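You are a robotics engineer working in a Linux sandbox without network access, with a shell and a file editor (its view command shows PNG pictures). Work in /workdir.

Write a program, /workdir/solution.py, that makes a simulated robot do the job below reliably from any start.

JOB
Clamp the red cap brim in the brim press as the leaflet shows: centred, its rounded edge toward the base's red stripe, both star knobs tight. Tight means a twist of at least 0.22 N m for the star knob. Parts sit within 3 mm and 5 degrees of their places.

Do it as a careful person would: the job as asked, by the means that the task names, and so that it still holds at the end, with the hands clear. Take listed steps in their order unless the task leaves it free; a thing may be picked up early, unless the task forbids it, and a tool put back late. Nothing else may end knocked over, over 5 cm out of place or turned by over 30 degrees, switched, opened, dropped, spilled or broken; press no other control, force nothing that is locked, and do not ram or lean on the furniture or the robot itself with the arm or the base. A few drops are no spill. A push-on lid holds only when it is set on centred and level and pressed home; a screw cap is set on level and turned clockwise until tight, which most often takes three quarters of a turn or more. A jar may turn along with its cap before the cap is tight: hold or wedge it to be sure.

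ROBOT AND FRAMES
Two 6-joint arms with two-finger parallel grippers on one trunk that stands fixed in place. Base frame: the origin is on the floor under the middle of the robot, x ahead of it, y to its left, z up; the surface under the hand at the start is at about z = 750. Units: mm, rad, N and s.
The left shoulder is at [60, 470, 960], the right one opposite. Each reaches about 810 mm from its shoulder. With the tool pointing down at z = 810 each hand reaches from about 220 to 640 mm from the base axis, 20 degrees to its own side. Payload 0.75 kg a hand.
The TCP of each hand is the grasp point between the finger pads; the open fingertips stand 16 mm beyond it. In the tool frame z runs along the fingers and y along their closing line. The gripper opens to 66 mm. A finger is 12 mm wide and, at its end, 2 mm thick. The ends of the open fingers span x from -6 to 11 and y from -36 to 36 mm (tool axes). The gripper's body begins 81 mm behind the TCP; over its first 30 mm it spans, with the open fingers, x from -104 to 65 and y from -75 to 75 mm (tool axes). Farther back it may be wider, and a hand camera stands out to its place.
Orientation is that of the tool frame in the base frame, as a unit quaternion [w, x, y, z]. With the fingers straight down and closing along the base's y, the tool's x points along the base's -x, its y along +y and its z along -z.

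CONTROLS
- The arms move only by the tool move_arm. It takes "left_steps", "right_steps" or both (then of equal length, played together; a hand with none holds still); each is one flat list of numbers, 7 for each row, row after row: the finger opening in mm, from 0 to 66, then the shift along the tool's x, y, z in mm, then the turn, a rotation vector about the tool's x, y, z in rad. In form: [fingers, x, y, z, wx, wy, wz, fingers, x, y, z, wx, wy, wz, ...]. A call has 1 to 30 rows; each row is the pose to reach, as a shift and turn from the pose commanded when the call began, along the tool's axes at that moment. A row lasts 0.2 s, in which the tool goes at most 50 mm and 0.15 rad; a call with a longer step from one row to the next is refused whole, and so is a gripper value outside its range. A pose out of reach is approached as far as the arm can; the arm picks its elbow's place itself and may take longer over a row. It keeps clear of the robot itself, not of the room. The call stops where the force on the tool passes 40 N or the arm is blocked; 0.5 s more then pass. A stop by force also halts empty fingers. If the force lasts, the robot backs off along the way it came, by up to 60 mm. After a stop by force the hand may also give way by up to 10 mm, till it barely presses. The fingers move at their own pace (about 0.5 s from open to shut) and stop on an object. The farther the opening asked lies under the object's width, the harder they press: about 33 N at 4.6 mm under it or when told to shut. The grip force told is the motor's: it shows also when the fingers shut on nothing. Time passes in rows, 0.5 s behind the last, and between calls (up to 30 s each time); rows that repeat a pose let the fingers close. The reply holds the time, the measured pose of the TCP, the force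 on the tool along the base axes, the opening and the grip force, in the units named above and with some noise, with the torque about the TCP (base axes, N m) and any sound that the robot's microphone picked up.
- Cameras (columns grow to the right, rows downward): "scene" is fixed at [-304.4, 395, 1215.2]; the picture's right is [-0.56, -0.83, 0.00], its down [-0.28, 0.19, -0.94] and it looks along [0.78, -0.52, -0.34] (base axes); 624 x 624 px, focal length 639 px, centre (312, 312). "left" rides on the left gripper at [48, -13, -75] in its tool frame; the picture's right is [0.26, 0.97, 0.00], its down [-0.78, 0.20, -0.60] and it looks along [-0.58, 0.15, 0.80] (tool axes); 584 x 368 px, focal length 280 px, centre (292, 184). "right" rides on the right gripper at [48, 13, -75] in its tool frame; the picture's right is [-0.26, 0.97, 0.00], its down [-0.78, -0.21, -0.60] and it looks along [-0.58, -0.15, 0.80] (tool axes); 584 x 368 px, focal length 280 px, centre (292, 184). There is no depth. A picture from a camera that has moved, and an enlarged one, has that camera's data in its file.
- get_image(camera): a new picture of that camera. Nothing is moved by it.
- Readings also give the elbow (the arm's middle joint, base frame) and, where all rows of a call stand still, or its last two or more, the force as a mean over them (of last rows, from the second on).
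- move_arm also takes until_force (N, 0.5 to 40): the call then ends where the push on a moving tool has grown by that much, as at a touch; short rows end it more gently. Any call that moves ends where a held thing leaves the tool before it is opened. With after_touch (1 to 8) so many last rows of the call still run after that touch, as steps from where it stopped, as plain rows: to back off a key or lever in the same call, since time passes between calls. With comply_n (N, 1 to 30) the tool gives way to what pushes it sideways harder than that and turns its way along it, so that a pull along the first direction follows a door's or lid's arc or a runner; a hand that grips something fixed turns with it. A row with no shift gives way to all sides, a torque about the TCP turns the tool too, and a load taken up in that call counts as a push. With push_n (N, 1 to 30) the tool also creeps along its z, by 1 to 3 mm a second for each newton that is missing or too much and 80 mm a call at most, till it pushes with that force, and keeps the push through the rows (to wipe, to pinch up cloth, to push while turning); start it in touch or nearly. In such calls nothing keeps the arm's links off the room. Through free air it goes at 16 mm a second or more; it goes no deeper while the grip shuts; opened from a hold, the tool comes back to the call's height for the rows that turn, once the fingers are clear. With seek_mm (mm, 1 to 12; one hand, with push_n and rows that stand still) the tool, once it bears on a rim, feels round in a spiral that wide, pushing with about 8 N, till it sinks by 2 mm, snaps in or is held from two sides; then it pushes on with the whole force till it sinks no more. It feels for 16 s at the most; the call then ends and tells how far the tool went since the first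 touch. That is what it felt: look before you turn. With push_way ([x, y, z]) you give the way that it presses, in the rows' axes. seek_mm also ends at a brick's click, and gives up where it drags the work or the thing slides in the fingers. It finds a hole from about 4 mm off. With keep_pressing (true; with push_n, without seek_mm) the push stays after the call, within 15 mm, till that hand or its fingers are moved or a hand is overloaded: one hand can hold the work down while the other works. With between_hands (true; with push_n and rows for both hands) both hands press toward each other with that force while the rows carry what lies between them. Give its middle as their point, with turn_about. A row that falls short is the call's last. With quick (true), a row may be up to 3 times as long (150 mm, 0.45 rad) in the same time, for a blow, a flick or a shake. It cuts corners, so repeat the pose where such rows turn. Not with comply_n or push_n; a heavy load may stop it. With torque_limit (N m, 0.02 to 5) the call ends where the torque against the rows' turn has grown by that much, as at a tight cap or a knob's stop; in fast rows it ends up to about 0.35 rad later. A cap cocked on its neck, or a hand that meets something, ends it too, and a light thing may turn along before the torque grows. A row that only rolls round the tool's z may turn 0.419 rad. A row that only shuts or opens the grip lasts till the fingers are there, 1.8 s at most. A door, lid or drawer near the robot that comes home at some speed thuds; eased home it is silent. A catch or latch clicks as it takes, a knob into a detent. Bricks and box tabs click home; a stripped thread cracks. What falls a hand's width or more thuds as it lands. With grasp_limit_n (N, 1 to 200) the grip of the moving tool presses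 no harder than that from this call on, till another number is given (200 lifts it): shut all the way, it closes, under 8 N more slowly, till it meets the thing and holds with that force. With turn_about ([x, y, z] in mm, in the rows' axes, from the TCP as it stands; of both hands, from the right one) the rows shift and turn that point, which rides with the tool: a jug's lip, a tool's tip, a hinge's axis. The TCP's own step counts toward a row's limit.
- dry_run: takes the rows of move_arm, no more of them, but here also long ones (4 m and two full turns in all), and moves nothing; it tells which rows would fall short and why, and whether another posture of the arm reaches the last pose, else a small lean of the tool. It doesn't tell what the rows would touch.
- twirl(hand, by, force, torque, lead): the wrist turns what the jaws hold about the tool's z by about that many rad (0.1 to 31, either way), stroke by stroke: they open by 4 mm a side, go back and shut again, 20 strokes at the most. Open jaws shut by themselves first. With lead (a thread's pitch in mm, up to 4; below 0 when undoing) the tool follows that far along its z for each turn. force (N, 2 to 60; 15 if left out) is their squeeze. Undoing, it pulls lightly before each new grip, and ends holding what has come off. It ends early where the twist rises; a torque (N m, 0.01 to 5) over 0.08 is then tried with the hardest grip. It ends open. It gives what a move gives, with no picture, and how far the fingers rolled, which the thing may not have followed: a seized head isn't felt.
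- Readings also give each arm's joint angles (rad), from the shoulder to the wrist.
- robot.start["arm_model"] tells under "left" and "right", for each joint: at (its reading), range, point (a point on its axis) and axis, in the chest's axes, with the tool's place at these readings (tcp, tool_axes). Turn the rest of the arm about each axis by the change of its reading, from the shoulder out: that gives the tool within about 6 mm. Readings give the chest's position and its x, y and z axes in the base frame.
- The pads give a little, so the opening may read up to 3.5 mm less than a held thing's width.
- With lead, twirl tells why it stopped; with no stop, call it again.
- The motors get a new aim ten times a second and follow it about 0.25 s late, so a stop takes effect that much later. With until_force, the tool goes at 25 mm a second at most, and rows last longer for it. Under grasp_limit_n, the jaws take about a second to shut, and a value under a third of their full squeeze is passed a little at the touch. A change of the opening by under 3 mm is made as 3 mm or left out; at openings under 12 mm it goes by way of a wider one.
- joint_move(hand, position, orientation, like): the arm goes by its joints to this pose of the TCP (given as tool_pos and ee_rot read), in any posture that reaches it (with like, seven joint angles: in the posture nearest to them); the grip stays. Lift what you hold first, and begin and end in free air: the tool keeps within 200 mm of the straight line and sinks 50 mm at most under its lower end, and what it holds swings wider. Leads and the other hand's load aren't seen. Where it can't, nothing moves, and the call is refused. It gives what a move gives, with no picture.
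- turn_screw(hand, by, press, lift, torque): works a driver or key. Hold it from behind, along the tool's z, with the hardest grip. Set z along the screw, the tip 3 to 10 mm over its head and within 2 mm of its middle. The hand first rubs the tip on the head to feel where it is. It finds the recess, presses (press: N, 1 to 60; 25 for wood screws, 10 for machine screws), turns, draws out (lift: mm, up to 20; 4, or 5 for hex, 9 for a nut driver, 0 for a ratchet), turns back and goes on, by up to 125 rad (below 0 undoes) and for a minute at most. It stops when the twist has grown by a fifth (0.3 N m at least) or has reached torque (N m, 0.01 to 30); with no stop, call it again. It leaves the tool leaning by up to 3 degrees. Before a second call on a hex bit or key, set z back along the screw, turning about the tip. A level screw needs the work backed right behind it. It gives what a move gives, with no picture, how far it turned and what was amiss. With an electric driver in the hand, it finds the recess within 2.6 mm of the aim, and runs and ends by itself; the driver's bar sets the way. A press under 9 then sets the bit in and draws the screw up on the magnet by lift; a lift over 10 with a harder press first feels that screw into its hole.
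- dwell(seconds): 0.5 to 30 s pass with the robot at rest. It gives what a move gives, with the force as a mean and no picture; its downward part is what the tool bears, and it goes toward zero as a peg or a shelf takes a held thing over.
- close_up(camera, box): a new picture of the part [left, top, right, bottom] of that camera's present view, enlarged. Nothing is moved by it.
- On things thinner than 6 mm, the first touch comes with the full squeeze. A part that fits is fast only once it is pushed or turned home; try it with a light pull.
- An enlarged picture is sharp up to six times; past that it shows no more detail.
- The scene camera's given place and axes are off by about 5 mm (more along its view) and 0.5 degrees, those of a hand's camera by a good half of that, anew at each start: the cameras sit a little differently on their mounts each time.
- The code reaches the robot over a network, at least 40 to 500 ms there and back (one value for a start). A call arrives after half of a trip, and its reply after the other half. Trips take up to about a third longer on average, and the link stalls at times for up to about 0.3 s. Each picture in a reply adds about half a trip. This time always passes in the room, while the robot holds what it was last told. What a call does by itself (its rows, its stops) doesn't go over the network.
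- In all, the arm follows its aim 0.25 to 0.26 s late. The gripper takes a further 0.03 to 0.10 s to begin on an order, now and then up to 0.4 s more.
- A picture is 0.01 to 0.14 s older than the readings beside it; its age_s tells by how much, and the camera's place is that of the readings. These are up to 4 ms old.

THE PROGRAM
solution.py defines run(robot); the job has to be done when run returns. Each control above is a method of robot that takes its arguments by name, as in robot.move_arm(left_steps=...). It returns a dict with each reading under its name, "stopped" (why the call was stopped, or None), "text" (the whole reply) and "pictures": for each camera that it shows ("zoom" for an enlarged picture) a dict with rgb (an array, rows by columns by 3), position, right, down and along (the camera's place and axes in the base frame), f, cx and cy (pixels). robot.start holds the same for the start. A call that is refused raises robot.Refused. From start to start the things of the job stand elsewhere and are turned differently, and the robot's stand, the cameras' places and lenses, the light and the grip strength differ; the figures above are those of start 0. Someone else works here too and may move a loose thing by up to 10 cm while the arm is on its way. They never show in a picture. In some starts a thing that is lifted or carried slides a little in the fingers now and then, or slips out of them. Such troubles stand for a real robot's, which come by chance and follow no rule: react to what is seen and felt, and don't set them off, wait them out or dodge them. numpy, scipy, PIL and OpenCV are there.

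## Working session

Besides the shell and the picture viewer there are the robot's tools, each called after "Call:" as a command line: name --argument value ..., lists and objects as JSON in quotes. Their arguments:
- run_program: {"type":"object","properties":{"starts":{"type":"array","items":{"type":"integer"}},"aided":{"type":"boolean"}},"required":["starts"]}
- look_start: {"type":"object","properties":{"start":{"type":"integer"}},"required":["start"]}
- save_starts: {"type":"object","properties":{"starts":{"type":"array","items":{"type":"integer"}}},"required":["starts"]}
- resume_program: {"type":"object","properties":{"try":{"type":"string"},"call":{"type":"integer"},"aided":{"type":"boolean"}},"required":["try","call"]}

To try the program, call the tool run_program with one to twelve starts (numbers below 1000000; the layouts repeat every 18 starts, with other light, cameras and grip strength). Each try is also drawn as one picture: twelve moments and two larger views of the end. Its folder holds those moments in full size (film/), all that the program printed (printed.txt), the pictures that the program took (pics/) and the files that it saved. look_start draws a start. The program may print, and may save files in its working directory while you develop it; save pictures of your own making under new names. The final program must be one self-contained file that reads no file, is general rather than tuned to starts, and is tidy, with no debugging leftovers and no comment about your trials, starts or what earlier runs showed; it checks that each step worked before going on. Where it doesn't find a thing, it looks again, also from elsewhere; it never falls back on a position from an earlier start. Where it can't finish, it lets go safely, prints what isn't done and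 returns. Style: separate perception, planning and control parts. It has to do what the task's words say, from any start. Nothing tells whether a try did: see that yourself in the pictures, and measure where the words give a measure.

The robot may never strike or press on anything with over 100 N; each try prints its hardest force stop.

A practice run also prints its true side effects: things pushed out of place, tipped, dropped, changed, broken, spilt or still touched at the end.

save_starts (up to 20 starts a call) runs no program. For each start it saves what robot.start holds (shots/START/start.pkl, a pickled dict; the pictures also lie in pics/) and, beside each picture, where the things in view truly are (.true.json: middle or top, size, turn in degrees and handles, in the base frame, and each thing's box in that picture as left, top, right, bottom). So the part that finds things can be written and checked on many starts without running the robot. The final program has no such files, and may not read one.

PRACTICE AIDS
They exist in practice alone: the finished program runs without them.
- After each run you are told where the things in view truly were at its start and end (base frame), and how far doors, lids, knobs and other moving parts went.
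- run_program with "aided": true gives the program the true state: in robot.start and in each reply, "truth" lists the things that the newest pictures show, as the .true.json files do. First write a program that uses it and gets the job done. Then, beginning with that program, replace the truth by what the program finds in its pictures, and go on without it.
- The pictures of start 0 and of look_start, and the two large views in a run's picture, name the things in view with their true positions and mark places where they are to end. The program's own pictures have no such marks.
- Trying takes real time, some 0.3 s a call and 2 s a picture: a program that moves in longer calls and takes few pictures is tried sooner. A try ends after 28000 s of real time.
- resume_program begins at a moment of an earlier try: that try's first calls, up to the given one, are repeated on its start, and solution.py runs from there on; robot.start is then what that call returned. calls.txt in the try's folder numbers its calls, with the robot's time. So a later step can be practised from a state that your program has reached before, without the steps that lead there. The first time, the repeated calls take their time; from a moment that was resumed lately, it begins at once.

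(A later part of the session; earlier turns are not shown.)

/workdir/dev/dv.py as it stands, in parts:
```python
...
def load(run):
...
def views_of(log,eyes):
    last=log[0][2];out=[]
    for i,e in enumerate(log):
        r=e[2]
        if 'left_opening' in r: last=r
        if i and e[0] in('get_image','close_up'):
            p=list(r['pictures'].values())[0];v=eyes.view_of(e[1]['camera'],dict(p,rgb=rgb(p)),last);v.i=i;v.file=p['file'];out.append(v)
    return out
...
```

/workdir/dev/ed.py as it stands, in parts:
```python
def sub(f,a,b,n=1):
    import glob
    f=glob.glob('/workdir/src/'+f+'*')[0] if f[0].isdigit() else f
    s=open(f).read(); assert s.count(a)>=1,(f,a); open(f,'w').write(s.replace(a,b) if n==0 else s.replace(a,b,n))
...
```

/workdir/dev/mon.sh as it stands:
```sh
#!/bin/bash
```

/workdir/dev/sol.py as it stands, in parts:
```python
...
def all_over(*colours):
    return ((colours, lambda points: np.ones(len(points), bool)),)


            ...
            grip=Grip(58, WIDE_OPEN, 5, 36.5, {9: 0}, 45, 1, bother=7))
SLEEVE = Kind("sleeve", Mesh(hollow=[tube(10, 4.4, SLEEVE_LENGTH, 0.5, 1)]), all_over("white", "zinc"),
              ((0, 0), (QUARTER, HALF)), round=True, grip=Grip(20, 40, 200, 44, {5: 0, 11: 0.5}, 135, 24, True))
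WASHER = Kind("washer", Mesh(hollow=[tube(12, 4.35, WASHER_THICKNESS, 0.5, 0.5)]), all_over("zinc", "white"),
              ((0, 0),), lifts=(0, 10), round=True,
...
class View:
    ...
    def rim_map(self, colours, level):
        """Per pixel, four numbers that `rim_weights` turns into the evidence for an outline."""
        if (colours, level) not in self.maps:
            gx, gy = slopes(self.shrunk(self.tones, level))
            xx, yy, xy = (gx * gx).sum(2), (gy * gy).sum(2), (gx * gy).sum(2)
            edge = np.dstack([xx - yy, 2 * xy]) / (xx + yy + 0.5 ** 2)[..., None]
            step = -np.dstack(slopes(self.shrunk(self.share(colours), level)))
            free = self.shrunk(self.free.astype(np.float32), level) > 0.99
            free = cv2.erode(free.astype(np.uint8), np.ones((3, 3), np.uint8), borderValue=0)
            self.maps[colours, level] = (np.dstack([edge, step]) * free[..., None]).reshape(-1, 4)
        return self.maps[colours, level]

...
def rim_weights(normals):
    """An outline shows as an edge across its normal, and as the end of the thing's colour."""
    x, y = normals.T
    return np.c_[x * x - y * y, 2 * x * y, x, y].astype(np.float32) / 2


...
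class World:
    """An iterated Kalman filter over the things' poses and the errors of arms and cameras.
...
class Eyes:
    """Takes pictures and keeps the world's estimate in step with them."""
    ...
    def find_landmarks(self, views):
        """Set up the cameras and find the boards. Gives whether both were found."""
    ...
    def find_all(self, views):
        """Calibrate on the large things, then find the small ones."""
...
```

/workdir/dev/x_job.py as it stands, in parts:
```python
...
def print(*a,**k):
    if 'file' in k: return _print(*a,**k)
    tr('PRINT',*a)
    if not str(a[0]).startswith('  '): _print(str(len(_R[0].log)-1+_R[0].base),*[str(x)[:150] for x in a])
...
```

```bash
cd /workdir; cat src/65_skills.py
```

```text
# ======================================================================================
# Control: skills
# ======================================================================================

class Worker:
    """Looks about, takes up, sets down, drags and screws. One arm works, the other is parked."""

    PARKS = {hand: shift(300, y, TABLE + 360) @ tool_down(0) for hand, y in zip(HANDS, (440, -440))}
    STROKE = (-1.8, 2.2)       # the wrist's roll at the start and at the end of a stroke
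    TIGHT = 0.32               # N m beyond the friction of an idle stroke

    def __init__(self, robot):
        self.world = World(robot.start)
        self.link = Link(robot, self.world)
        self.eyes = Eyes(self.link, self.world)
        self.arms = {hand: Arm(self.link, hand) for hand in HANDS}
        self.reaches = {hand: Reach(self.world, hand) for hand in HANDS}
        self.blanks = {hand: self.eyes.view_of(hand, robot.start["pictures"][hand], robot.start) for hand in HANDS}
        self.busy = None

    def terrain(self, without=None):
        return Terrain(self.world, self.eyes.known, without)

    # ---- getting about

    def begin(self):
        for hand, arm in self.arms.items():
            arm.jump(self.world.joints_for(hand, self.PARKS[hand]))

    def park(self):
        if self.busy:
            self.travel(self.busy, self.PARKS[self.busy])
            self.busy = None

    def travel(self, hand, goal):
        """Go up, across and down to a tool pose in free air."""
        if self.busy != hand:
            self.park()
        self.busy, arm = hand, self.arms[hand]
        if not arm.in_step:
            arm.jump(arm.aim)
        near = finger_points(max(arm.opening, arm.reading("opening")))
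        if arm.held:
            near = np.vstack([near, carry(arm.held.local, arm.held.kind.surface[0][::2])])
        arm.follow(self.reaches[hand].route(goal, self.terrain(), near))

    def slide(self, hand, *goals, speed=12.0):
        """Go straight through these tool poses."""
        ends = (self.arms[hand].tool,) + goals
        self.arms[hand].follow(np.vstack([self.reaches[hand].line(*pair) for pair in zip(ends, goals)]), speed)

    def rise(self, hand, height):
        self.slide(hand, *self.reaches[hand].raised(self.arms[hand].tool, np.linspace(0, height, 3))[1:], speed=20)

    def back_off(self, opening):
        """After trouble: free the fingers from what they touch but should not hold, and get clear."""
        arm = self.arms[self.busy]
        if not arm.held and arm.opening < opening:
            arm.relax()
            arm.open(opening)
        if arm.tool[2, 3] < TABLE + 170:
            self.rise(self.busy, min(TABLE + 190 - arm.tool[2, 3], 90))

    # ---- looking

    def tour(self, hand, points, need, count, close=False):
        """Pictures from several sides that cover these points according to need."""
        tools = self.reaches[hand].viewpoints(self.blanks[hand], points, need, count, self.terrain() if close else None)
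        self.arms[hand].opening, views = WIDE_OPEN, []
        while tools:
            steps = np.abs(self.world.joints_for(hand, np.array(tools)) - self.arms[hand].q).max(1)
            self.travel(hand, tools.pop(steps.argmin()))
            views.append(self.eyes.look(hand))
        return views

    def free_hands(self, point):
        """The hands that hold nothing, the handier one for this point first."""
        return sorted((hand for hand in HANDS if not self.arms[hand].held),
                      key=lambda hand: norm(self.reaches[hand].shoulder - point) - 60 * (hand == self.busy))

    def look_at(self, thing, count):
        """Measure a thing from several sides. Gives whether most pictures show it."""
        points = carry(self.world.pose(thing), thing.kind.surface[0][::8])
        views = self.tour(self.free_hands(points.mean(0))[0], points, np.ones(len(points)), count, close=True)
        return 2 * sum(self.eyes.digest(view, thing).get(thing, False) for view in views) >= count

    def search(self, kind, around, without=None, guesses=()):
        """Find a thing of this kind, first near a point, then all over the work area. Gives its pose and the views."""
        views = []
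        for radius in (130, 130, 250, 700):
            low, high = np.clip([around[:2] - radius, around[:2] + radius], *WORK_AREA)
            points = np.mgrid[low[0]:high[0]:12j, low[1]:high[1]:12j, TABLE + 20:TABLE + 21].reshape(3, -1).T
            need = np.random.default_rng(len(views)).exponential(size=len(points)) ** 3
            for hand in self.free_hands(around)[:1 + (radius > 300)]:
                for view in self.tour(hand, points, need, 3, close=radius < 300):
                    self.eyes.digest(view, without=without)
                    views.append(view)
            for score, T in self.eyes.candidates(kind, views, (low, high), 2, without, guesses)[:1]:
                if score > kind.least_score - radius / 7000:
                    return T, views
        raise Trouble(f"the {kind.name} is nowhere to be seen")

    def find(self, kind, around):
        T, views = self.search(kind, around)
        self.world.add(kind, *found_at(kind, T))
        self.review(views)

    def refind(self, thing, guesses):
        """Search for a thing round the place where it was last."""
        T, views = self.search(thing.kind, thing.kind.middle_at(self.world.pose(thing)), thing, guesses)
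        self.world.put(thing, None, *found_at(thing.kind, T))
        self.review(views)

    def review(self, views):
        for view in views:
            self.eyes.digest(view)
        self.eyes.chart(views)

    # ---- taking up and setting down

    def approach(self, hand, thing, local, opening, distance):
        """Bring the open fingers round a thing, with two looks on the way."""
        arm, world = self.arms[hand], self.world
        goal = world.pose(thing) @ local
        way = (self.reaches[hand].backed(goal, distance, self.terrain()) - goal)[:3, 3]
        arm.opening = opening
        self.travel(hand, shift(*way) @ goal)
        for shares in ((0.85, 0.45), (0.3, 0)):
            world.loosen(thing, spread_of(thing.kind, thing.local, 0.7, 0.1, 0.002, 0.005))
            if not self.eyes.observe(hand, thing).get(thing, True):
                raise Lost(thing)
            goal = world.pose(thing) @ local
            self.slide(hand, *(shift(*share * way) @ goal for share in shares))
        if (miss := norm(offset(arm.tool, goal)[:3])) > 4.5:
            raise Trouble(f"the fingers came to rest {miss:.0f} mm from their place at the {thing.kind.name}")

    def grip(self, hand, kind):
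        arm = self.arms[hand]
        arm.shut(kind.grip.force)
        if abs(arm.reading("opening") + 1.5 - kind.grip.width) > 4.5:
            raise Trouble(f"the fingers closed to {arm.reading('opening'):.0f} mm at the {kind.name}")

    def take(self, hand, thing, local):
        """Grip a thing with the tool at this pose in its axes, and lift it clear."""
        self.approach(hand, thing, local, thing.kind.grip.opening, 90)
        T = inv(self.arms[hand].tool) @ self.world.pose(thing)
        self.grip(hand, thing.kind)
        self.world.put(thing, hand, *gripped(thing.kind, T))
        self.rise(hand, 50)
        self.check_hold(thing)

    def feel(self, thing):
        """Whether a thing is still in the fingers; if not, it is taken to lie below them."""
        if thing.parent in HANDS and self.arms[thing.parent].reading("opening") < thing.kind.grip.width / 2 - 3:
            T = thing.kind.resting(0, 0, *self.arms[thing.parent].tool[:2, 3], TABLE)
            self.world.put(thing, None, T, spread_of(thing.kind, T, 1, 1, 0.01, 0.01))
        return thing.parent in HANDS

    def check_hold(self, thing):
        """Feel that the thing is still held and see how it lies in the fingers. Gives what the picture shows."""
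        if not self.feel(thing):
            raise Lost(thing)
        view, local = self.eyes.look(thing.parent), thing.local
        matches = []
        for doubt in (1, 3, 7):
            self.world.put(thing, thing.parent, *gripped(thing.kind, local, doubt))
            matches.append((self.eyes.measure(view, thing).match - doubt / 40, doubt))
            if max(matches)[0] > 0.8:
                break
        self.world.put(thing, thing.parent, *gripped(thing.kind, local, max(matches)[1]))
        return self.eyes.digest(view)

    def tool_over(self, seat, thing, height):
        """The tool pose that puts the held thing so high over a seat."""
        return shift(z=height) @ self.world.pose(seat.parent) @ seat.local @ inv(thing.local)

    def way_off(self, seat, thing):
        """How far a thing lies from a seat, along the room's axes."""
        return (self.world.pose(thing) - self.world.pose(seat.parent) @ seat.local)[:3, 3]

    def aim(self, thing, seat):
        """Look at the held thing and at the press under it."""
        seen = self.check_hold(thing)
        if seat.parent:
            press = [good for other, good in seen.items() if seat.parent in (other, other.parent)]
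            if press and not any(press):
                raise Lost(seat.parent)
            if not seen.get(thing):
                raise Trouble(f"the {thing.kind.name} is not seen in the fingers")

    def set_down(self, thing, seat):
        """Lower the held thing into a seat; where it catches, lift it, look and try again."""
        hand, world = thing.parent, self.world
        inside = max(seat.entry - 9, seat.drop - 2)
        self.travel(hand, self.tool_over(seat, thing, seat.entry + 25))
        for _ in range(5):
            self.aim(thing, seat)
            self.slide(hand, *(self.tool_over(seat, thing, height) for height in (seat.entry + 14, inside)), speed=8)
            if not seat.parent:
                return
            if thing.kind is KNOB:
                self.start_thread(thing, seat)
            world.loosen(seat.parent, spread_of(BASE, seat.parent.local, 0.7, 0.01, 1e-4, 0.005))
            self.check_hold(thing)
            *across, height = self.way_off(seat, thing)
            if norm(across) < 2 and height < seat.entry + 3 if thing.kind is KNOB else (
                    height < max((seat.entry + inside) / 2 + 1, 2.5)):
                break
            self.rise(hand, 25 + seat.entry - height)
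        else:
            raise Trouble(f"the {thing.kind.name} catches on its way down")
        if inside > seat.drop:
            self.slide(hand, self.tool_over(seat, thing, seat.drop))

    def let_go(self, thing, seat):
        hand, world = thing.parent, self.world
        local = inv(world.pose(seat.parent)) @ world.pose(thing)
        if thing.kind is not KNOB:
            local[2, 3] = seat.local[2, 3]
        self.arms[hand].open(min(thing.kind.grip.width + 16, WIDE_OPEN))
        world.put(thing, seat.parent, local, spread_of(thing.kind, local, 1.5, 1.5, 0.04, 0.03))
        self.rise(hand, 45)
        if not self.eyes.observe(hand, thing).get(thing, False) and not self.look_at(thing, 2):
            raise Lost(thing)

    def drop_off(self, hand):
        """As a last resort, lower what the hand holds until it touches, and let go."""
        arm = self.arms[hand]
        goal = shift(z=TABLE + 15 - arm.tool[2, 3]) @ arm.tool
        with suppress(Trouble):
            path = self.reaches[hand].line(arm.tool, goal)
            arm.float_through(path, until_force=12)
        thing = arm.held
        self.world.put(thing, None, *found_at(thing.kind, self.world.pose(thing)))
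        arm.open(WIDE_OPEN)
        self.rise(hand, 90)

    # ---- the base

    def drag(self, base, hand, local, stud, step):
        """Draw the base along by a stud, then measure where it has got to."""
        arm, world = self.arms[hand], self.world
        self.approach(hand, base, local, BasePlanner.OPENING, 120)
        arm.shut(200)
        start, state = arm.tool, state_of(world.pose(base))[None]
        try:
            lead = BasePlanner.LEAD / 2
            for _ in range(3):
                short = norm(step) - (arm.tool - start)[:2, 3] @ unit(step)
                if short < 8 or arm.reading("opening") < 3:
                    break
                self.slide(hand, shift(*(step + lead * unit(step))) @ start)
                lead = min(lead + norm(step) - (arm.tool - start)[:2, 3] @ unit(step), 2 * BasePlanner.LEAD)
            arm.relax()
        finally:
            for _ in range(20):
                state = BasePlanner.drawn(state, stud, (arm.tool - start)[None, :2, 3] / 20)
            T = shift(*state[0, :2], TABLE) @ turn_z(state[0, 2])
            world.put(base, None, T, spread_of(BASE, T, 10, 0.2, 0.001, 0.1))
        arm.open(BasePlanner.OPENING)
        self.rise(hand, 80)
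        if not self.look_at(base, 2):
            raise Lost(base)

    # ---- the knobs

    def stroke(self, hand, seat, press=0.0):
        """Turn the tool clockwise about a stud, to the end of a stroke. Gives whether the twist rose before."""
        arm = self.arms[hand]
        axis = shift(*(self.world.pose(seat.parent) @ seat.local)[:3, 3])
        angle = self.STROKE[1] - arm.q[5]
        turns = turn_z(-np.linspace(0, angle, 2 + int(abs(angle) / 0.14)))
        tools = shift(z=-press) @ axis @ turns @ inv(axis) @ arm.tool
        path = self.reaches[hand].checked(self.world.joints_for(hand, tools))
        arm.float_through(path[:1])
        try:
            arm.float_through(path[1:], torque_limit=0.12)
        except Stopped:
            arm.float_through(arm.q[None])
            return True
        return False

    def start_thread(self, knob, seat):
        """Give the knob its first turn on the stud's tip; if it binds, turn it back."""
        arm = self.arms[knob.parent]
        start = arm.q[5]
        if self.stroke(knob.parent, seat, press=6):
            arm.roll(start - 1 - arm.q[5], 0.14)
            raise Trouble("the star knob binds on its stud")

    def draw_tight(self, hand, idle):
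        """Turn on in small steps until the twist is well beyond that of an idle stroke."""
        arm = self.arms[hand]
        while arm.aim[5] < arm.model.high[5] - 0.15:
            arm.roll(0.05, 0.03)
            print("   twist", round(arm.twist, 2), round(idle, 2), round(arm.q[5], 2))
            if arm.twist > idle + self.TIGHT:
                return True
        return False

    def knob_hold(self, hand, knob):
        """The strain, and the tool's pose in the knob's axes, of an upright hold at the start of a stroke."""
        holds = turn_z(np.arange(6) * WHOLE / 6) @ shift(z=KNOB.grip.station + 6) @ tool_down(0)
        tools = self.world.pose(knob) @ holds
        best = np.argmin(np.nan_to_num(np.abs(self.world.joints_for(hand, tools)[:, 5] - self.STROKE[0]), nan=9))
        return self.reaches[hand].strain(tools[best]), holds[best]

    def stand_on_stud(self, knob, seat, turned):
        """The knob is on its thread, so only its height and turn are in doubt; the base may have crept."""
        local = (shift(*seat.local[:2, 3], knob.local[2, 3] - PITCH * turned / WHOLE)
                 @ turn_z(heading(knob.local[:3, 0]) - turned))
        self.world.put(knob, seat.parent, local, spread_of(KNOB, local, 0.3, 0.7, 0.002, 0.25))
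        self.world.loosen(seat.parent, spread_of(BASE, seat.parent.local, 1.5, 0.01, 1e-4, 0.012))

    def tighten(self, seat):
        """Screw the knob on this seat down, stroke by stroke, and draw it tight."""
        knob, world = seat.thing, self.world
        self.stand_on_stud(knob, seat, 0)
        hand = min(HANDS, key=lambda hand: self.knob_hold(hand, knob)[0] - 0.3 * (hand == self.busy))
        arm, idle = self.arms[hand], [0.14]
        self.approach(hand, knob, self.knob_hold(hand, knob)[1], KNOB.grip.opening, 60)
        for _ in range(16):
            self.grip(hand, KNOB)
            start = arm.q[5]
            if self.stroke(hand, seat):
                tight = self.draw_tight(hand, np.median(idle))
            else:
                tight, idle = False, idle + [arm.twist]
            print("   stroke", round(arm.q[5] - start, 2), round(arm.twist, 2), arm.tool[:3, 3].round(1), arm.reading("ft_force"), arm.reading("opening"), self.way_off(seat, knob).round(1), [t["centre"] for t in self.link.reply.get("truth", []) if t["name"] == "star knob"])
            self.stand_on_stud(knob, seat, arm.q[5] - start)
            arm.open(KNOB.grip.opening)
            if tight:
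                self.rise(hand, 45)
                if self.way_off(seat, knob)[2] > 3.5:
                    raise Trouble("the star knob is stiff before it is down")
                return True
            arm.roll(self.STROKE[0] - arm.q[5], 0.4)
            if not self.eyes.observe(hand, knob).get(knob, True):
                raise Lost(knob)
            goal = world.pose(knob) @ self.knob_hold(hand, knob)[1]
            if not arm.in_step:
                arm.jump(arm.aim)
            arm.roll(world.joints_for(hand, goal)[5] - arm.q[5], 0.4)
            if norm(offset(arm.tool, goal)[:3]) > 2:
                self.slide(hand, goal)
        raise Trouble("the star knob turns without getting tight")


def gripped(kind, T, doubt=1):
    """The pose in the tool, and its covariance, of a thing at T once the fingers have centred it."""
    station = carry(T, np.array([[0, 0, kind.grip.station]]))[0]
    if kind.grip.spins == 2:
        turn = rot(np.cross(T[:3, 1], Y * np.sign(T[1, 1])))
    else:
        turn = rot(np.cross(T[:3, 2], unit(T[:3, 2] * (1, 0, 1))))
    middle = shift(*station * (1, 0, 1))
    T = middle @ pose(turn, np.zeros(3)) @ shift(*-station) @ T
    about = adjoint(inv(T) @ middle)
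    spread = about @ np.diag(np.square([1.5 * doubt, 0.6, 1.5 * doubt, 0.015, 0.05 * doubt, 0.015])) @ about.T
    spread[5, 5] += {KNOB: 0.25, BRIM: 0.05}.get(kind, 0) ** 2
    return T, spread
```

```bash
cd /workdir; cat src/70_job.py dev/x_job.py dev/log.py dev/rep.py dev/u5.py build.py
```

```text
# ======================================================================================
# The job
# ======================================================================================

class Job:
    """The leaflet's steps."""

    def __init__(self, robot):
        self.worker = Worker(robot)
        self.world, self.eyes = self.worker.world, self.worker.eyes
        studs = (STUD_X, -STUD_X)
        bar = PLATE_TOP + SLEEVE_LENGTH + BAR_TOP - BAR_BOTTOM
        self.seats = ([Seat(LOWER, shift(z=PLATE_TOP), 4.5), Seat(BRIM, shift(z=28.6), 3)]
                      + [Seat(SLEEVE, shift(x, 0, PLATE_TOP), STUD_TOP - PLATE_TOP, 3) for x in studs]
                      + [Seat(UPPER, shift(z=bar - BAR_TOP), STUD_TOP - PLATE_TOP - SLEEVE_LENGTH, 2)]
                      + [Seat(WASHER, shift(x, 0, bar), STUD_TOP - bar, 4) for x in studs]
                      + [Seat(KNOB, shift(x, 0, bar + WASHER_THICKNESS), 8, 6) for x in studs])
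        self.base_placed_at = None

    @property
    def base(self):
        return self.things(BASE)[0]

    def things(self, kind):
        return [thing for thing in self.world.things if thing.kind is kind]

    def seats_for(self, kind):
        return [seat for seat in self.seats if seat.kind is kind]

    def errand(self, thing, seat):
        return Errand(self.world, self.worker.reaches, self.worker.terrain(thing), thing, seat)

    # ---- trouble

    def attempt(self, step, subject, tries):
        """Repeat a step until it reports success, setting things right after each trouble."""
        trouble = None
        for _ in range(tries):
            try:
                if trouble:
                    self.recover(trouble, subject)
                trouble = None
                if step():
                    return
            except Trouble as new:
                print(f"Trouble: {new}.")
                trouble = new
        raise Trouble(f"the {subject.kind.name} would not go to its place")

    def recover(self, trouble, thing):
        """Get the hand clear, and see where the thing is now."""
        worker = self.worker
        lost = thing.parent in HANDS and not worker.feel(thing)
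        if worker.busy:
            worker.back_off(thing.kind.grip.opening if thing.kind.grip else BasePlanner.OPENING)
        if isinstance(trouble, Lost):
            thing, lost = trouble.thing, True
        if lost or (thing.parent not in HANDS and not worker.look_at(thing, 2)):
            seats = [self.base.local @ seat.local @ shift(z=height) for seat in self.seats_for(thing.kind)
                     for height in ((1, 7) if thing.kind is KNOB else (0,))]
            worker.refind(thing, [self.world.pose(thing)] + seats)

    # ---- checks

    def miss(self, thing, seat):
        """How far a thing lies from its seat, as a share of what is put up with."""
        misses = offset(self.base.local @ seat.local, self.world.pose(thing) @ thing.kind.twins)
        miss = misses[norm(misses[:, 3:]).argmin()]
        print("   miss", thing.kind.name, miss[:3].round(1), np.degrees(miss[3:]).round(1))
        turn = norm(miss[3:]) / 0.07 if thing.kind.grip.spins < 3 else norm(miss[3:5]) / 0.25
        return max(norm(miss[:2]) / 2.5, miss[2] / (2.5 + seat.entry * (thing.kind is KNOB)), -miss[2] / 4, turn)

    def sits(self, thing, seat, share=1.0):
        """Whether a thing sits in its seat; the brim and doubtful cases are measured from two more sides."""
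        miss = self.miss(thing, seat)
        if miss < 3 and (thing.kind is BRIM or miss > 0.8 * share):
            self.world.loosen(thing, spread_of(thing.kind, thing.local, 1.5, 1.5, 0.02, 0.02))
            if not self.worker.look_at(thing, 2):
                raise Lost(thing)
            miss = self.miss(thing, seat)
        return miss < share

    def check_brim(self):
        """The brim lies loose until the knobs are on. If it has been pushed, uncover it to put it right."""
        brim, upper = self.seats_for(BRIM) + self.seats_for(UPPER)

        def step():
            brim.done = self.sits(brim.thing, brim, 1.1 if upper.done else 0.9)
            return True

        self.attempt(step, brim.thing, 3)
        if not brim.done and upper.done:
            upper.done = False
            self.attempt(lambda: self.move(upper.thing, upper, [], aside=True), upper.thing, 4)

    # ---- the steps

    def survey(self):
        """Look over the table, then over the boards and what lies round them, then for what is still missing."""
        worker, eyes = self.worker, self.eyes
        worker.begin()
        views = [eyes.look("scene")]
        points = np.mgrid[170:760:25, -480:500:25, TABLE + 10:TABLE + 11].reshape(3, -1).T

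        def near(x, y, along, across):
            return np.exp(-((points[:, 0] - x) / along) ** 2 - ((points[:, 1] - y) / across) ** 2)

        for width in (260, 500):
            for hand, y in zip(HANDS, (200, -200)):
                views += worker.tour(hand, points, near(430, y, width, width), 4)
            if eyes.find_landmarks(views):
                break
        else:
            raise Trouble("the two boards are nowhere to be seen")
        boards = [self.things(kind)[0].local[:3, 3] for kind in (BRIM_BOARD, CLAMP_BOARD)]
        between = np.mean(boards, 0)
        for hand in reversed(HANDS):
            own = min(boards, key=lambda place: norm(place - worker.reaches[hand].shoulder))
            views += worker.tour(hand, points, 2 * near(*own[:2], 190, 130) + near(*between[:2], 190, 100), 4)
        eyes.find_all(views)
        if not self.things(BASE):
            worker.find(BASE, between)
        for seat in self.seats:
            seat.parent = self.base
            if len(self.things(seat.kind)) < len(self.seats_for(seat.kind)):
                worker.find(seat.kind, boards[seat.kind not in (LOWER, BRIM)])
            seat.thing = self.things(seat.kind)[self.seats_for(seat.kind).index(seat)]

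    def place_base(self):
        """Slide the base to where upright tools reach its studs."""
        worker, base, fees = self.worker, self.base, iter(1.5 * 1.4 ** np.arange(12))

        def step():
            drag = BasePlanner(self.world, worker.reaches, worker.terrain(base), self.seats).next_drag(base, next(fees))
            return drag is None or worker.drag(base, *drag)

        self.attempt(step, base, 12)
        self.base_placed_at = base.local

    def move(self, thing, seat, shunned, aside=False):
        """Take a thing up and set it down, in its seat or on the way there."""
        worker = self.worker
        if thing.parent not in HANDS:
            hand, local = self.errand(thing, seat).grasp(shunned)
            shunned.append(self.world.pose(thing) @ local)
            worker.take(hand, thing, local)
        place = self.errand(thing, seat).destination(aside)
        worker.set_down(thing, place)
        worker.let_go(thing, place)
        return True

    def fill(self, seat):
        """Bring a thing to its seat and see that it sits there."""
        thing, shunned, held = seat.thing, [], []

        def step():
            held.append(thing.parent in HANDS)
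            if seat.kind is LOWER and norm(offset(self.base_placed_at, self.base.local)[:3]) > 20:
                if held[-1]:
                    self.move(thing, seat, shunned, aside=True)
                self.place_base()
                return False
            share = 0.7 if thing.kind is BRIM and len(held) < 4 else 1
            if not held[-1] and self.sits(thing, seat, share):
                return True
            self.move(thing, seat, shunned, aside=held[-2:] == [True, True])
            return self.sits(thing, seat, share)

        self.attempt(step, thing, 14)
        if thing.parent is not seat.parent:
            local = inv(self.base.local) @ self.world.pose(thing)
            self.world.put(thing, self.base, local, spread_of(thing.kind, local, 1, 1, 0.02, 0.02))

    def screw_on(self, seat):
        self.fill(seat)
        self.attempt(lambda: self.worker.tighten(seat) if self.miss(seat.thing, seat) < 2 else self.fill(seat),
                     seat.thing, 5)

    def inspect(self):
        """Look the finished press over; a step counts as done only if its thing still sits."""
        for seat in self.seats:
            self.world.loosen(seat.thing, spread_of(seat.kind, seat.thing.local, 1, 0.5, 0.01, 0.01))
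        self.worker.look_at(self.base, 3)
        for seat in self.seats:
            seat.done = self.miss(seat.thing, seat) < 1.2

    def work(self):
        self.survey()
        self.place_base()
        for _ in range(2 * len(self.seats)):
            seat = next((seat for seat in self.seats if not seat.done), None)
            if seat is None:
                return self.inspect()
            if seat.kind is KNOB:
                self.screw_on(seat)
            else:
                self.fill(seat)
            seat.done = True
            if seat in (self.seats_for(SLEEVE)[-1], self.seats_for(UPPER)[0]):
                self.check_brim()

    def leave(self):
        """Put down what is still held and take the hands away."""
        worker = self.worker
        for seat in self.seats:
            with suppress(Trouble):
                if seat.thing and worker.feel(seat.thing):
                    self.move(seat.thing, seat, [], aside=True)
            with suppress(Trouble):
                if seat.thing and worker.feel(seat.thing):
                    worker.drop_off(seat.thing.parent)
        for _ in range(2):
            with suppress(Trouble):
                if worker.busy:
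                    worker.back_off(WIDE_OPEN)
            with suppress(Trouble):
                worker.park()


def run(robot):
    job = Job(robot)
    try:
        job.work()
    except (Trouble, ValueError) as trouble:
        print(f"Giving up: {trouble}.")
    job.leave()
    undone = [seat.kind.name for seat in job.seats if not seat.done]
    print("Not done: " + ", ".join(undone) + "." if undone else "The brim is clamped.")
import os as _os, traceback as _tb, sys as _sys
_KINDS={k.name:k for k in (BASE,BRIM_BOARD,CLAMP_BOARD,LEAFLET,LOWER,UPPER,BRIM,SLEEVE,WASHER,KNOB)}
_trace=open('trace.txt','w');_R=[None];_T0=_time.time()
def tr(*a): print('[%d %.0fs]'%(len(_R[0].log)-1+_R[0].base,_R[0].clock()),*a,file=_trace,flush=True)
def _clock(s): return next((e[2]['clock'] for e in s.log[::-1] if 'clock' in e[2]),0)
Log.clock=_clock;Log.base=0
_print=print
def print(*a,**k):
    if 'file' in k: return _print(*a,**k)
    tr('PRINT',*a)
    if not str(a[0]).startswith('  '): _print(str(len(_R[0].log)-1+_R[0].base),*[str(x)[:150] for x in a])
class _P(_pickle.Pickler):
    def persistent_id(s,o):
        if isinstance(o,Kind): return o.name if o.name in _KINDS else 'finger'
        if isinstance(o,Log): return 'robot'
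        if isinstance(o,type) and globals().get(o.__name__) is o and o.__module__==Job.__module__: return 'cls:'+o.__name__
        if isinstance(o,View) and not getattr(o,'blank',False): return 'view'
class _U(_pickle.Unpickler):
    def persistent_load(s,i): return _R[0] if i=='robot' else globals()[i[4:]] if i[:4]=='cls:' else _KINDS.get(i)
def _ck(job,name):
    for v in job.worker.blanks.values(): v.blank=True;v.maps={}
    _P(open('ck_%d_%s.pkl'%(len(_R[0].log)-1+_R[0].base,name),'wb')).dump(job)
def _overlay(eyes,v):
    im=np.clip(v.rgb*1.3,0,255).astype('uint8')
    for t in eyes.world.things:
        T=eyes.world.pose(t,v.joints)
        if not v.may_show(t.kind.mesh,inv(eyes.world.camera(v))@T) or t.kind is LEAFLET: continue
        o=Outline(t.kind,T,eyes.sight(v,t),500);ok=v.is_free(o.pixels)
        for (x,y),r in zip(o.pixels[ok]+.5,o.rim[ok]): im[int(y),int(x)]=(0,255,0) if r else (0,255,255)
    return im
_dig,_mea,_look=Eyes.digest,Eyes.measure,Eyes.look;_fits=[]
def _measure(s,v,t,*a,**k):
    f=_mea(s,v,t,*a,**k)
    if f.points>=20: _fits.append('%s%d'%(t.kind.name.split()[0][:4] if t.kind not in(BRIM_BOARD,CLAMP_BOARD) else 'B',100*f.match))
    return f
def _lk(s,c):
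    v=_look(s,c);v.n=len(_R[0].log)-1+_R[0].base;return v
def _digest(s,v,*a,**k):
    _fits.clear();out=_dig(s,v,*a,**k);tr('see',v.camera,v.n,*_fits)
    im=_overlay(s,v);cv2.putText(im,str(v.n),(4,16),0,.55,(255,255,0));cv2.imwrite('obs_%d.jpg'%v.n,im[...,::-1],[1,93]);return out
Eyes.digest,Eyes.measure,Eyes.look=_digest,_measure,_lk
_cand=Eyes.candidates
def _candidates(s,k,v,a,n,*b,**kw):
    C=_cand(s,k,v,a,n,*b,**kw);tr('cand',k.name,*['%d@%s'%(100*c[0],k.middle_at(c[1]).round().astype(int).tolist()) for c in C[:n+1]]);return C
Eyes.candidates=_candidates
_fol=Arm.follow
def _follow(s,path,*a,**k):
    _fol(s,path,*a,**k);g=s.world.tool(s.hand,path[-1]);t=s.tool
    tr('  at',s.hand,t[:3,3].round(1),'miss',(t-g)[:3,3].round(1),'tilt %.0f'%np.degrees(np.arccos(-t[2,2])),'F',s.reading('ft_force'),'op',s.reading('opening'))
Arm.follow=_follow
def _wrap(cls,n):
    f=getattr(cls,n)
    def g(s,*a,**k):
        tr(n.upper(),*[x.kind.name if isinstance(x,(Thing,Seat)) else x if isinstance(x,(str,float,int)) else np.round(x).tolist() if np.size(x)<4 else '' for x in a if not isinstance(x,Kind)])
        if cls is Job and n in('fill','place_base','finish'): _ck(s,n+(a[0].kind.name.split()[0] if a else ''))
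        return f(s,*a,**k)
    setattr(cls,n,g)
for _c,_n in((Job,'fill place_base check_brim inspect'),(Worker,'take set_down let_go drag tighten refind'),(Arm,'')):
    for _m in _n.split():
        if hasattr(_c,_m): _wrap(_c,_m)
np.set_printoptions(suppress=True,linewidth=200)
def run(robot):
    robot=_R[0]=Log(robot)
    try:
        if 'scene' not in robot.start['pictures'] or robot.start.get('clock',0)>1:
            f=open('/workdir/dev/resume.txt').read().split()[0];robot.base=int(f.split('ck_')[1].split('_')[0]);job=_U(open(f,'rb')).load();job.worker.link.reply=dict(job.worker.link.reply,**{k:v for k,v in robot.start.items() if k!='pictures'})
            Job.survey=lambda s:None
            if 'place_base' not in f: Job.place_base=lambda s:None
        else: job=Job(robot)
        try: job.work()
        except Trouble as e: print('Giving up:',e)
        job.leave();print('undone',[s.kind.name for s in job.seats if not s.done])
    except Exception:
        t=_tb.format_exc();tr(t);_print(t[-130:])
    finally:
        tr('END real %.0f'%(_time.time()-_T0));robot.save()
import pickle as _pickle, time as _time
class Log:
    def __init__(s,robot):
        s.r=robot;s.start=robot.start;s.Refused=robot.Refused;s.log=[('start',{},s.strip(robot.start),None)];s.tag=None
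    def strip(s,r):
        r=dict(r);r['pictures']={k:{a:b for a,b in p.items() if a!='rgb'} for k,p in r['pictures'].items()};return r
    def __getattr__(s,n):
        def f(**k):
            try: r=getattr(s.r,n)(**k)
            except s.Refused as e:
                s.log.append((n,k,{'refused':str(e),'pictures':{}},s.tag)); raise
            s.log.append((n,k,s.strip(r),s.tag)); return r
        return f
    def save(s): _pickle.dump(s.log,open('log.pkl','wb'))
"""python rep.py 020 : short report of each try of a batch"""
import sys,glob,re,pickle,numpy as np
for run in sorted(glob.glob('/workdir/runs/%s*'%sys.argv[1])):
    T=open(run+'/trace.txt').read().splitlines();ev=[]
    for l in T:
        m=re.match(r'\[(\d+) (\d+)s\] (.*)',l)
        if not m: ev.append(l.strip()[:70]) if 'Error' in l else None;continue
        n,t,x=m.groups();w=x.split()
        if w[0]=='TAKE': ev.append(w[2][:3].replace('sta','kno')+w[1][0].upper()+n)
        elif w[0]=='DRAG': ev.append('D')
        elif w[0]=='REFIND': ev.append('RF'+n)
        elif w[0]=='TIGHTEN': ev.append('T'+n)
        elif w[0]=='PRINT' and w[1] in('Trouble:','Giving','undone'): ev.append('<%s %s>'%(n,' '.join(w[2:]).replace('the ','')[:60]))
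        elif w[0]=='END': ev.append('END %ss real%s'%(t,w[-1]))
    s=int(run.split('start')[1]);print(run.split('/')[-1],'L%d:'%(s%18),*ev)
from dv import *
def err(W,t,tr):
    T=W.pose(t);c=t.kind.middle_at(T);best=min([x for x in tr if NAMES.get(x['name']) is t.kind],key=lambda x:norm(x['centre'][:2]-c[:2]),default=None)
    return (c[:2]-best['centre'][:2],best) if best else (None,None)
def judge(W,tr):
    bad=[];d=np.median([err(W,t,tr)[0] for t in W.things if err(W,t,tr)[1]],0)
    for t in W.things:
        e,b=err(W,t,tr)
        if b is None: continue
        e=e-d;T=W.pose(t);tilt=np.degrees(np.arccos(T[2,2]));z=carry(T,t.kind.mesh.vertices)[:,2].max()
        if t.kind is LEAFLET: e=(T[:2,3]-b['centre'][:2]-d)/2
        dyaw=abs(wrap(heading(T[:3,0])-np.radians(b['yaw']))) if t.kind in(BASE,BRIM,LEAFLET) else 0
        if norm(e)>8 or abs(tilt-b['tilt'])>6 or dyaw>.1 or (abs(z-b['foot_top_z'][1])>7 and 'board' not in t.kind.name): bad.append((t.kind.name,e.round().tolist(),round(tilt),b['tilt'],round(z),b['foot_top_z']))
    return bad
def survey(run,verbose=False):
    log=load(run);W=World(log[0][2]);E=Eyes(None,W);V=views_of(log,E);tr=truth_of(log);t0=time.time();msg=[run.split('start')[1]]
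    c0=E.candidates
    def cand(k,v,a,n,**kw):
        C=c0(k,v,a,n,**kw);msg.append(k.name[:3]+' '+'/'.join('%d'%(100*c[0]) for c in C[:n+1]));return C
    E.candidates=cand
    E.find_landmarks(V);E.find_all(V)
    print(*msg,'%.0fs'%(time.time()-t0),len(W.things),judge(W,tr),flush=True)
    return W,E,V
if __name__=='__main__':
    for a in sys.argv[1:]:
        W,E,V=survey(SURVEYS[int(a)])
        pickle.dump((W.errors,[(t.kind.name,t.local) for t in W.things],E.tables),open('cal_%s.pkl'%a,'wb'));np.save('known_%s.npy'%a,np.packbits(E.known))
    if len(sys.argv)==2: save([overlay(E,v) for v in V[1:5]+V[7:11]])
import glob,sys
def text(): return ''.join(open(f).read() for f in sorted(glob.glob('/workdir/src/[0-9]*.py'))).rstrip()+'\n'
if __name__=='__main__':
    t=text();open('/workdir/dev/sol.py','w').write(t)
    if len(sys.argv)>1:
        tail='' if sys.argv[1]=='final' else '\n\n'+''.join(open('/workdir/dev/'+a+'.py').read() for a in sys.argv[1:])
        open('/workdir/solution.py','w').write(t+tail)
```

```bash
cd /workdir/dev; cat dv.py ed.py mon.sh all.sh; ls ../runs | tail -20; ls ../runs/020_start55 | head -30; cat /tmp/mon.txt | tail -5; cat /sys/fs/cgroup/memory.max /sys/fs/cgroup/memory.events 2>/dev/null; dmesg 2>/dev/null | tail -5
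```

```text
"""dev helpers"""
from sol import *
import pickle,glob,json,os,sys,time
np.set_printoptions(precision=2,suppress=True,linewidth=220)
def load(run):
    run=run if run[0]=='/' else '/workdir/runs/'+run
    log=pickle.load(open(run+'/log.pkl','rb'))
    fs=sorted([f for f in glob.glob(run+'/pics/*.png') if not f.split('/')[-1].startswith('000_')],key=lambda f:int(f.split('/')[-1].split('_')[0]))
    k=0
    for c,p in log[0][2]['pictures'].items(): p['file']=run+f'/pics/000_{c}.png'
    for e in log[1:]:
        for c,p in e[2]['pictures'].items(): p['file']=fs[k]; k+=1
    return log
def rgb(p): return cv2.imread(p['file'])[:,:,::-1].copy()
def save(ims,out='a',cols=2):
    h=max(i.shape[0] for i in ims);w=max(i.shape[1] for i in ims);M=np.zeros((h*((len(ims)+cols-1)//cols),w*cols,3),'uint8')
    for k,i in enumerate(ims): M[k//cols*h:k//cols*h+i.shape[0],k%cols*w:k%cols*w+i.shape[1]]=i
    cv2.imwrite(f'/workdir/v/{out}.png',M[:,:,::-1])
NAMES={'press base':BASE,'brim board':BRIM_BOARD,'clamp board':CLAMP_BOARD,'lower mould':LOWER,'upper mould':UPPER,'cap brim':BRIM,'stop sleeve':SLEEVE,'washer':WASHER,'star knob':KNOB,'brim press leaflet':LEAFLET}
SURVEYS=[f'009_start{i}' for i in range(18,27)]+[f'010_start{i}' for i in range(27,36)]
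def truth_of(log):
    out=[]
    for e in log:
        for t in e[2].get('truth',[]):
            if 'yaw' in t and not any(o['name']==t['name'] and norm(np.subtract(o['centre'],t['centre']))<15 for o in out): out.append(t)
    return out
def truth_pose(t):
    k=NAMES[t['name']];yaw=np.radians(t['yaw'])+{BRIM_BOARD:np.pi/2,CLAMP_BOARD:np.pi/2,KNOB:np.pi/6}.get(k,0)
    if t['tilt'] not in(0,180): return None
    return k.resting(np.radians(t['tilt']),yaw,*t['centre'][:2],t['foot_top_z'][0])
def views_of(log,eyes):
    last=log[0][2];out=[]
    for i,e in enumerate(log):
        r=e[2]
        if 'left_opening' in r: last=r
        if i and e[0] in('get_image','close_up'):
            p=list(r['pictures'].values())[0];v=eyes.view_of(e[1]['camera'],dict(p,rgb=rgb(p)),last);v.i=i;v.file=p['file'];out.append(v)
    return out
def overlay(eyes,v,scale=1,gain=1.5,things=None):
    im=cv2.resize(np.clip(v.rgb*gain,0,255).astype('uint8'),None,fx=scale,fy=scale,interpolation=cv2.INTER_CUBIC)
    for t in things or eyes.world.things:
        o=Outline(t.kind,eyes.world.pose(t,v.joints),eyes.sight(v,t),1500)
        ok=v.is_free(o.pixels)
        for (x,y),r in zip((o.pixels[ok]+.5)*scale,o.rim[ok]): im[int(y),int(x)]=(0,255,0) if r else (0,255,255)
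    return im
def sub(f,a,b,n=1):
    import glob
    f=glob.glob('/workdir/src/'+f+'*')[0] if f[0].isdigit() else f
    s=open(f).read(); assert s.count(a)>=1,(f,a); open(f,'w').write(s.replace(a,b) if n==0 else s.replace(a,b,n))
def cut(f,a,b,new):
    import glob
    f=glob.glob('/workdir/src/'+f+'*')[0] if f[0].isdigit() else f
    s=open(f).read();i=s.index(a);j=s.index(b,i+1) if b else len(s);open(f,'w').write(s[:i]+new+s[j:])
#!/bin/bash
#!/bin/bash
export OMP_NUM_THREADS=1; cd /workdir/dev; (python $1 0 1 2 3 4 5 6 7 8 > o1.txt 2>&1 &  python $1 9 10 11 12 13 14 15 16 17 > o2.txt 2>&1; wait); cat o1.txt o2.txt | grep -v "twist rose" | cut -c1-${2:-330} | head -40
011_start1
012_start2
012_start3
013_start1
013_start4
014_start36
014_start41
015_start36
015_start41
016_start36
016_start49
017_start36
018_start36
019_start36
020_start55
020_start56
020_start57
020_start58
020_start59
020_start60
pics
printed.txt
solution.py
trace.txtcat: /tmp/mon.txt: No such file or directory
```

```bash
cd /workdir/dev; cat > m1.py <<'E'
from u5 import *
import resource
def rss(): return resource.getrusage(resource.RUSAGE_SELF).ru_maxrss//1024
log=load(sys.argv[1])[:int(sys.argv[2])];W=World(log[0][2]);E=Eyes(None,W);V=views_of(log,E);print(len(V),'views',rss())
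t0=time.time();E.find_landmarks(V);print('landmarks',rss(),time.time()-t0)
c0=E.candidates
def cand(k,v,a,n,**kw):
    C=c0(k,v,a,n,**kw);print(k.name,[round(100*c[0]) for c in C[:n+1]],rss(),round(time.time()-t0));return C
E.candidates=cand
E.find_all(V);print('all',rss(),time.time()-t0)
print(sum(m.nbytes for v in V for k,m in v.maps.items() if k!='materials')>>20, sorted({k for v in V for k in v.maps if k!='materials'}))
E
cd ..; python build.py; cd dev; OMP_NUM_THREADS=1 python m1.py 009_start18 1000; tail -3 ../runs/020_start55/trace.txt; cat ../runs/020_start55/printed.txt
```

```text
13 views 96
landmarks 294 6.758506536483765
press base [52, 29] 367 11
brim [95] 377 11
lower mould [80, 36] 478 15
upper mould [74, 31] 497 17
star knob [86, 80, 22] 621 22
sleeve [94, 92, 38] 627 22
washer [90, 81, 43] 660 23
all 709 27.10088086128235
467 [(('black', 'steel', 'brass'), np.int64(0)), (('black', 'steel', 'brass'), np.int64(1)), (('board', 'mould'), np.int64(0)), (('board', 'mould'), np.int64(1)), (('board', 'mould'), np.int64(2)), (('board', 'mould'), np.int64(3)), (('board', 'mould', 'brim'), np.int64(0)), (('board', 'mould', 'brim'), np.int64(1)), (('board', 'mould', 'brim'), np.int64(2)), (('board', 'mould', 'brim'), np.int64(3)), (('brim',), np.int64(0)), (('brim',), np.int64(1)), (('mould',), np.int64(0)), (('mould',), np.int64(1)), (('mould',), np.int64(2)), (('steel', 'black', 'stripe'), np.int64(0)), (('steel', 'black', 'stripe'), np.int64(1)), (('white',), np.int64(0)), (('white',), np.int64(1)), (('white',), np.int64(2)), (('white',), np.int64(3)), (('white', 'zinc'), np.int64(0)), (('white', 'zinc'), np.int64(1)), (('zinc', 'white'), np.int64(0)), (('zinc', 'white'), np.int64(1))]
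[40 97s] cand brim 93@[508, 205, 788]
[40 97s] cand lower mould 88@[395, 308, 780] 49@[424, -339, 776]
[40 97s] cand upper mould 76@[476, -344, 781] 32@[357, -345, 777]
```

```bash
cd /workdir/dev; cat > /tmp/e.py <<'E'
import sys; sys.path.insert(0,'/workdir/dev')
from ed import *
sub('30','''            self.maps[colours, level] = (np.dstack([edge, step]) * free[..., None]).reshape(-1, 4)
''','''            packed = np.round(np.dstack([edge, step]).clip(-1, 1) * 127) * free[..., None]
            self.maps[colours, level] = packed.astype(np.int8).reshape(-1, 4)
''')
sub('30','''"""Per pixel, four numbers that `rim_weights`''','''"""Per pixel, four bytes that `rim_weights`''')
sub('30','x, y].astype(np.float32) / 2','x, y].astype(np.float32) / (2 * 127)')
sub('25','all_over("zinc", "white")','all_over("white", "zinc")')
E
python /tmp/e.py; cd ..; python build.py; cd dev; OMP_NUM_THREADS=1 python m1.py 009_start18 1000 | cut -c1-100
```

```text
13 views 97
landmarks 276 6.603622913360596
press base [49, 30] 278 11
brim [95] 278 11
lower mould [80, 44] 301 15
upper mould [71, 33] 301 17
star knob [86, 84, 21] 357 21
sleeve [94, 92, 27] 357 22
washer [89, 80, 32] 357 23
all 359 27.395055294036865
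107 [(('black', 'steel', 'brass'), np.int64(0)), (('black', 'steel', 'brass'), np.int64(1)), (('boar
```

```bash
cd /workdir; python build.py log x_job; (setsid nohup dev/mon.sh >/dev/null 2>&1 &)
```

```text
(no output)
```

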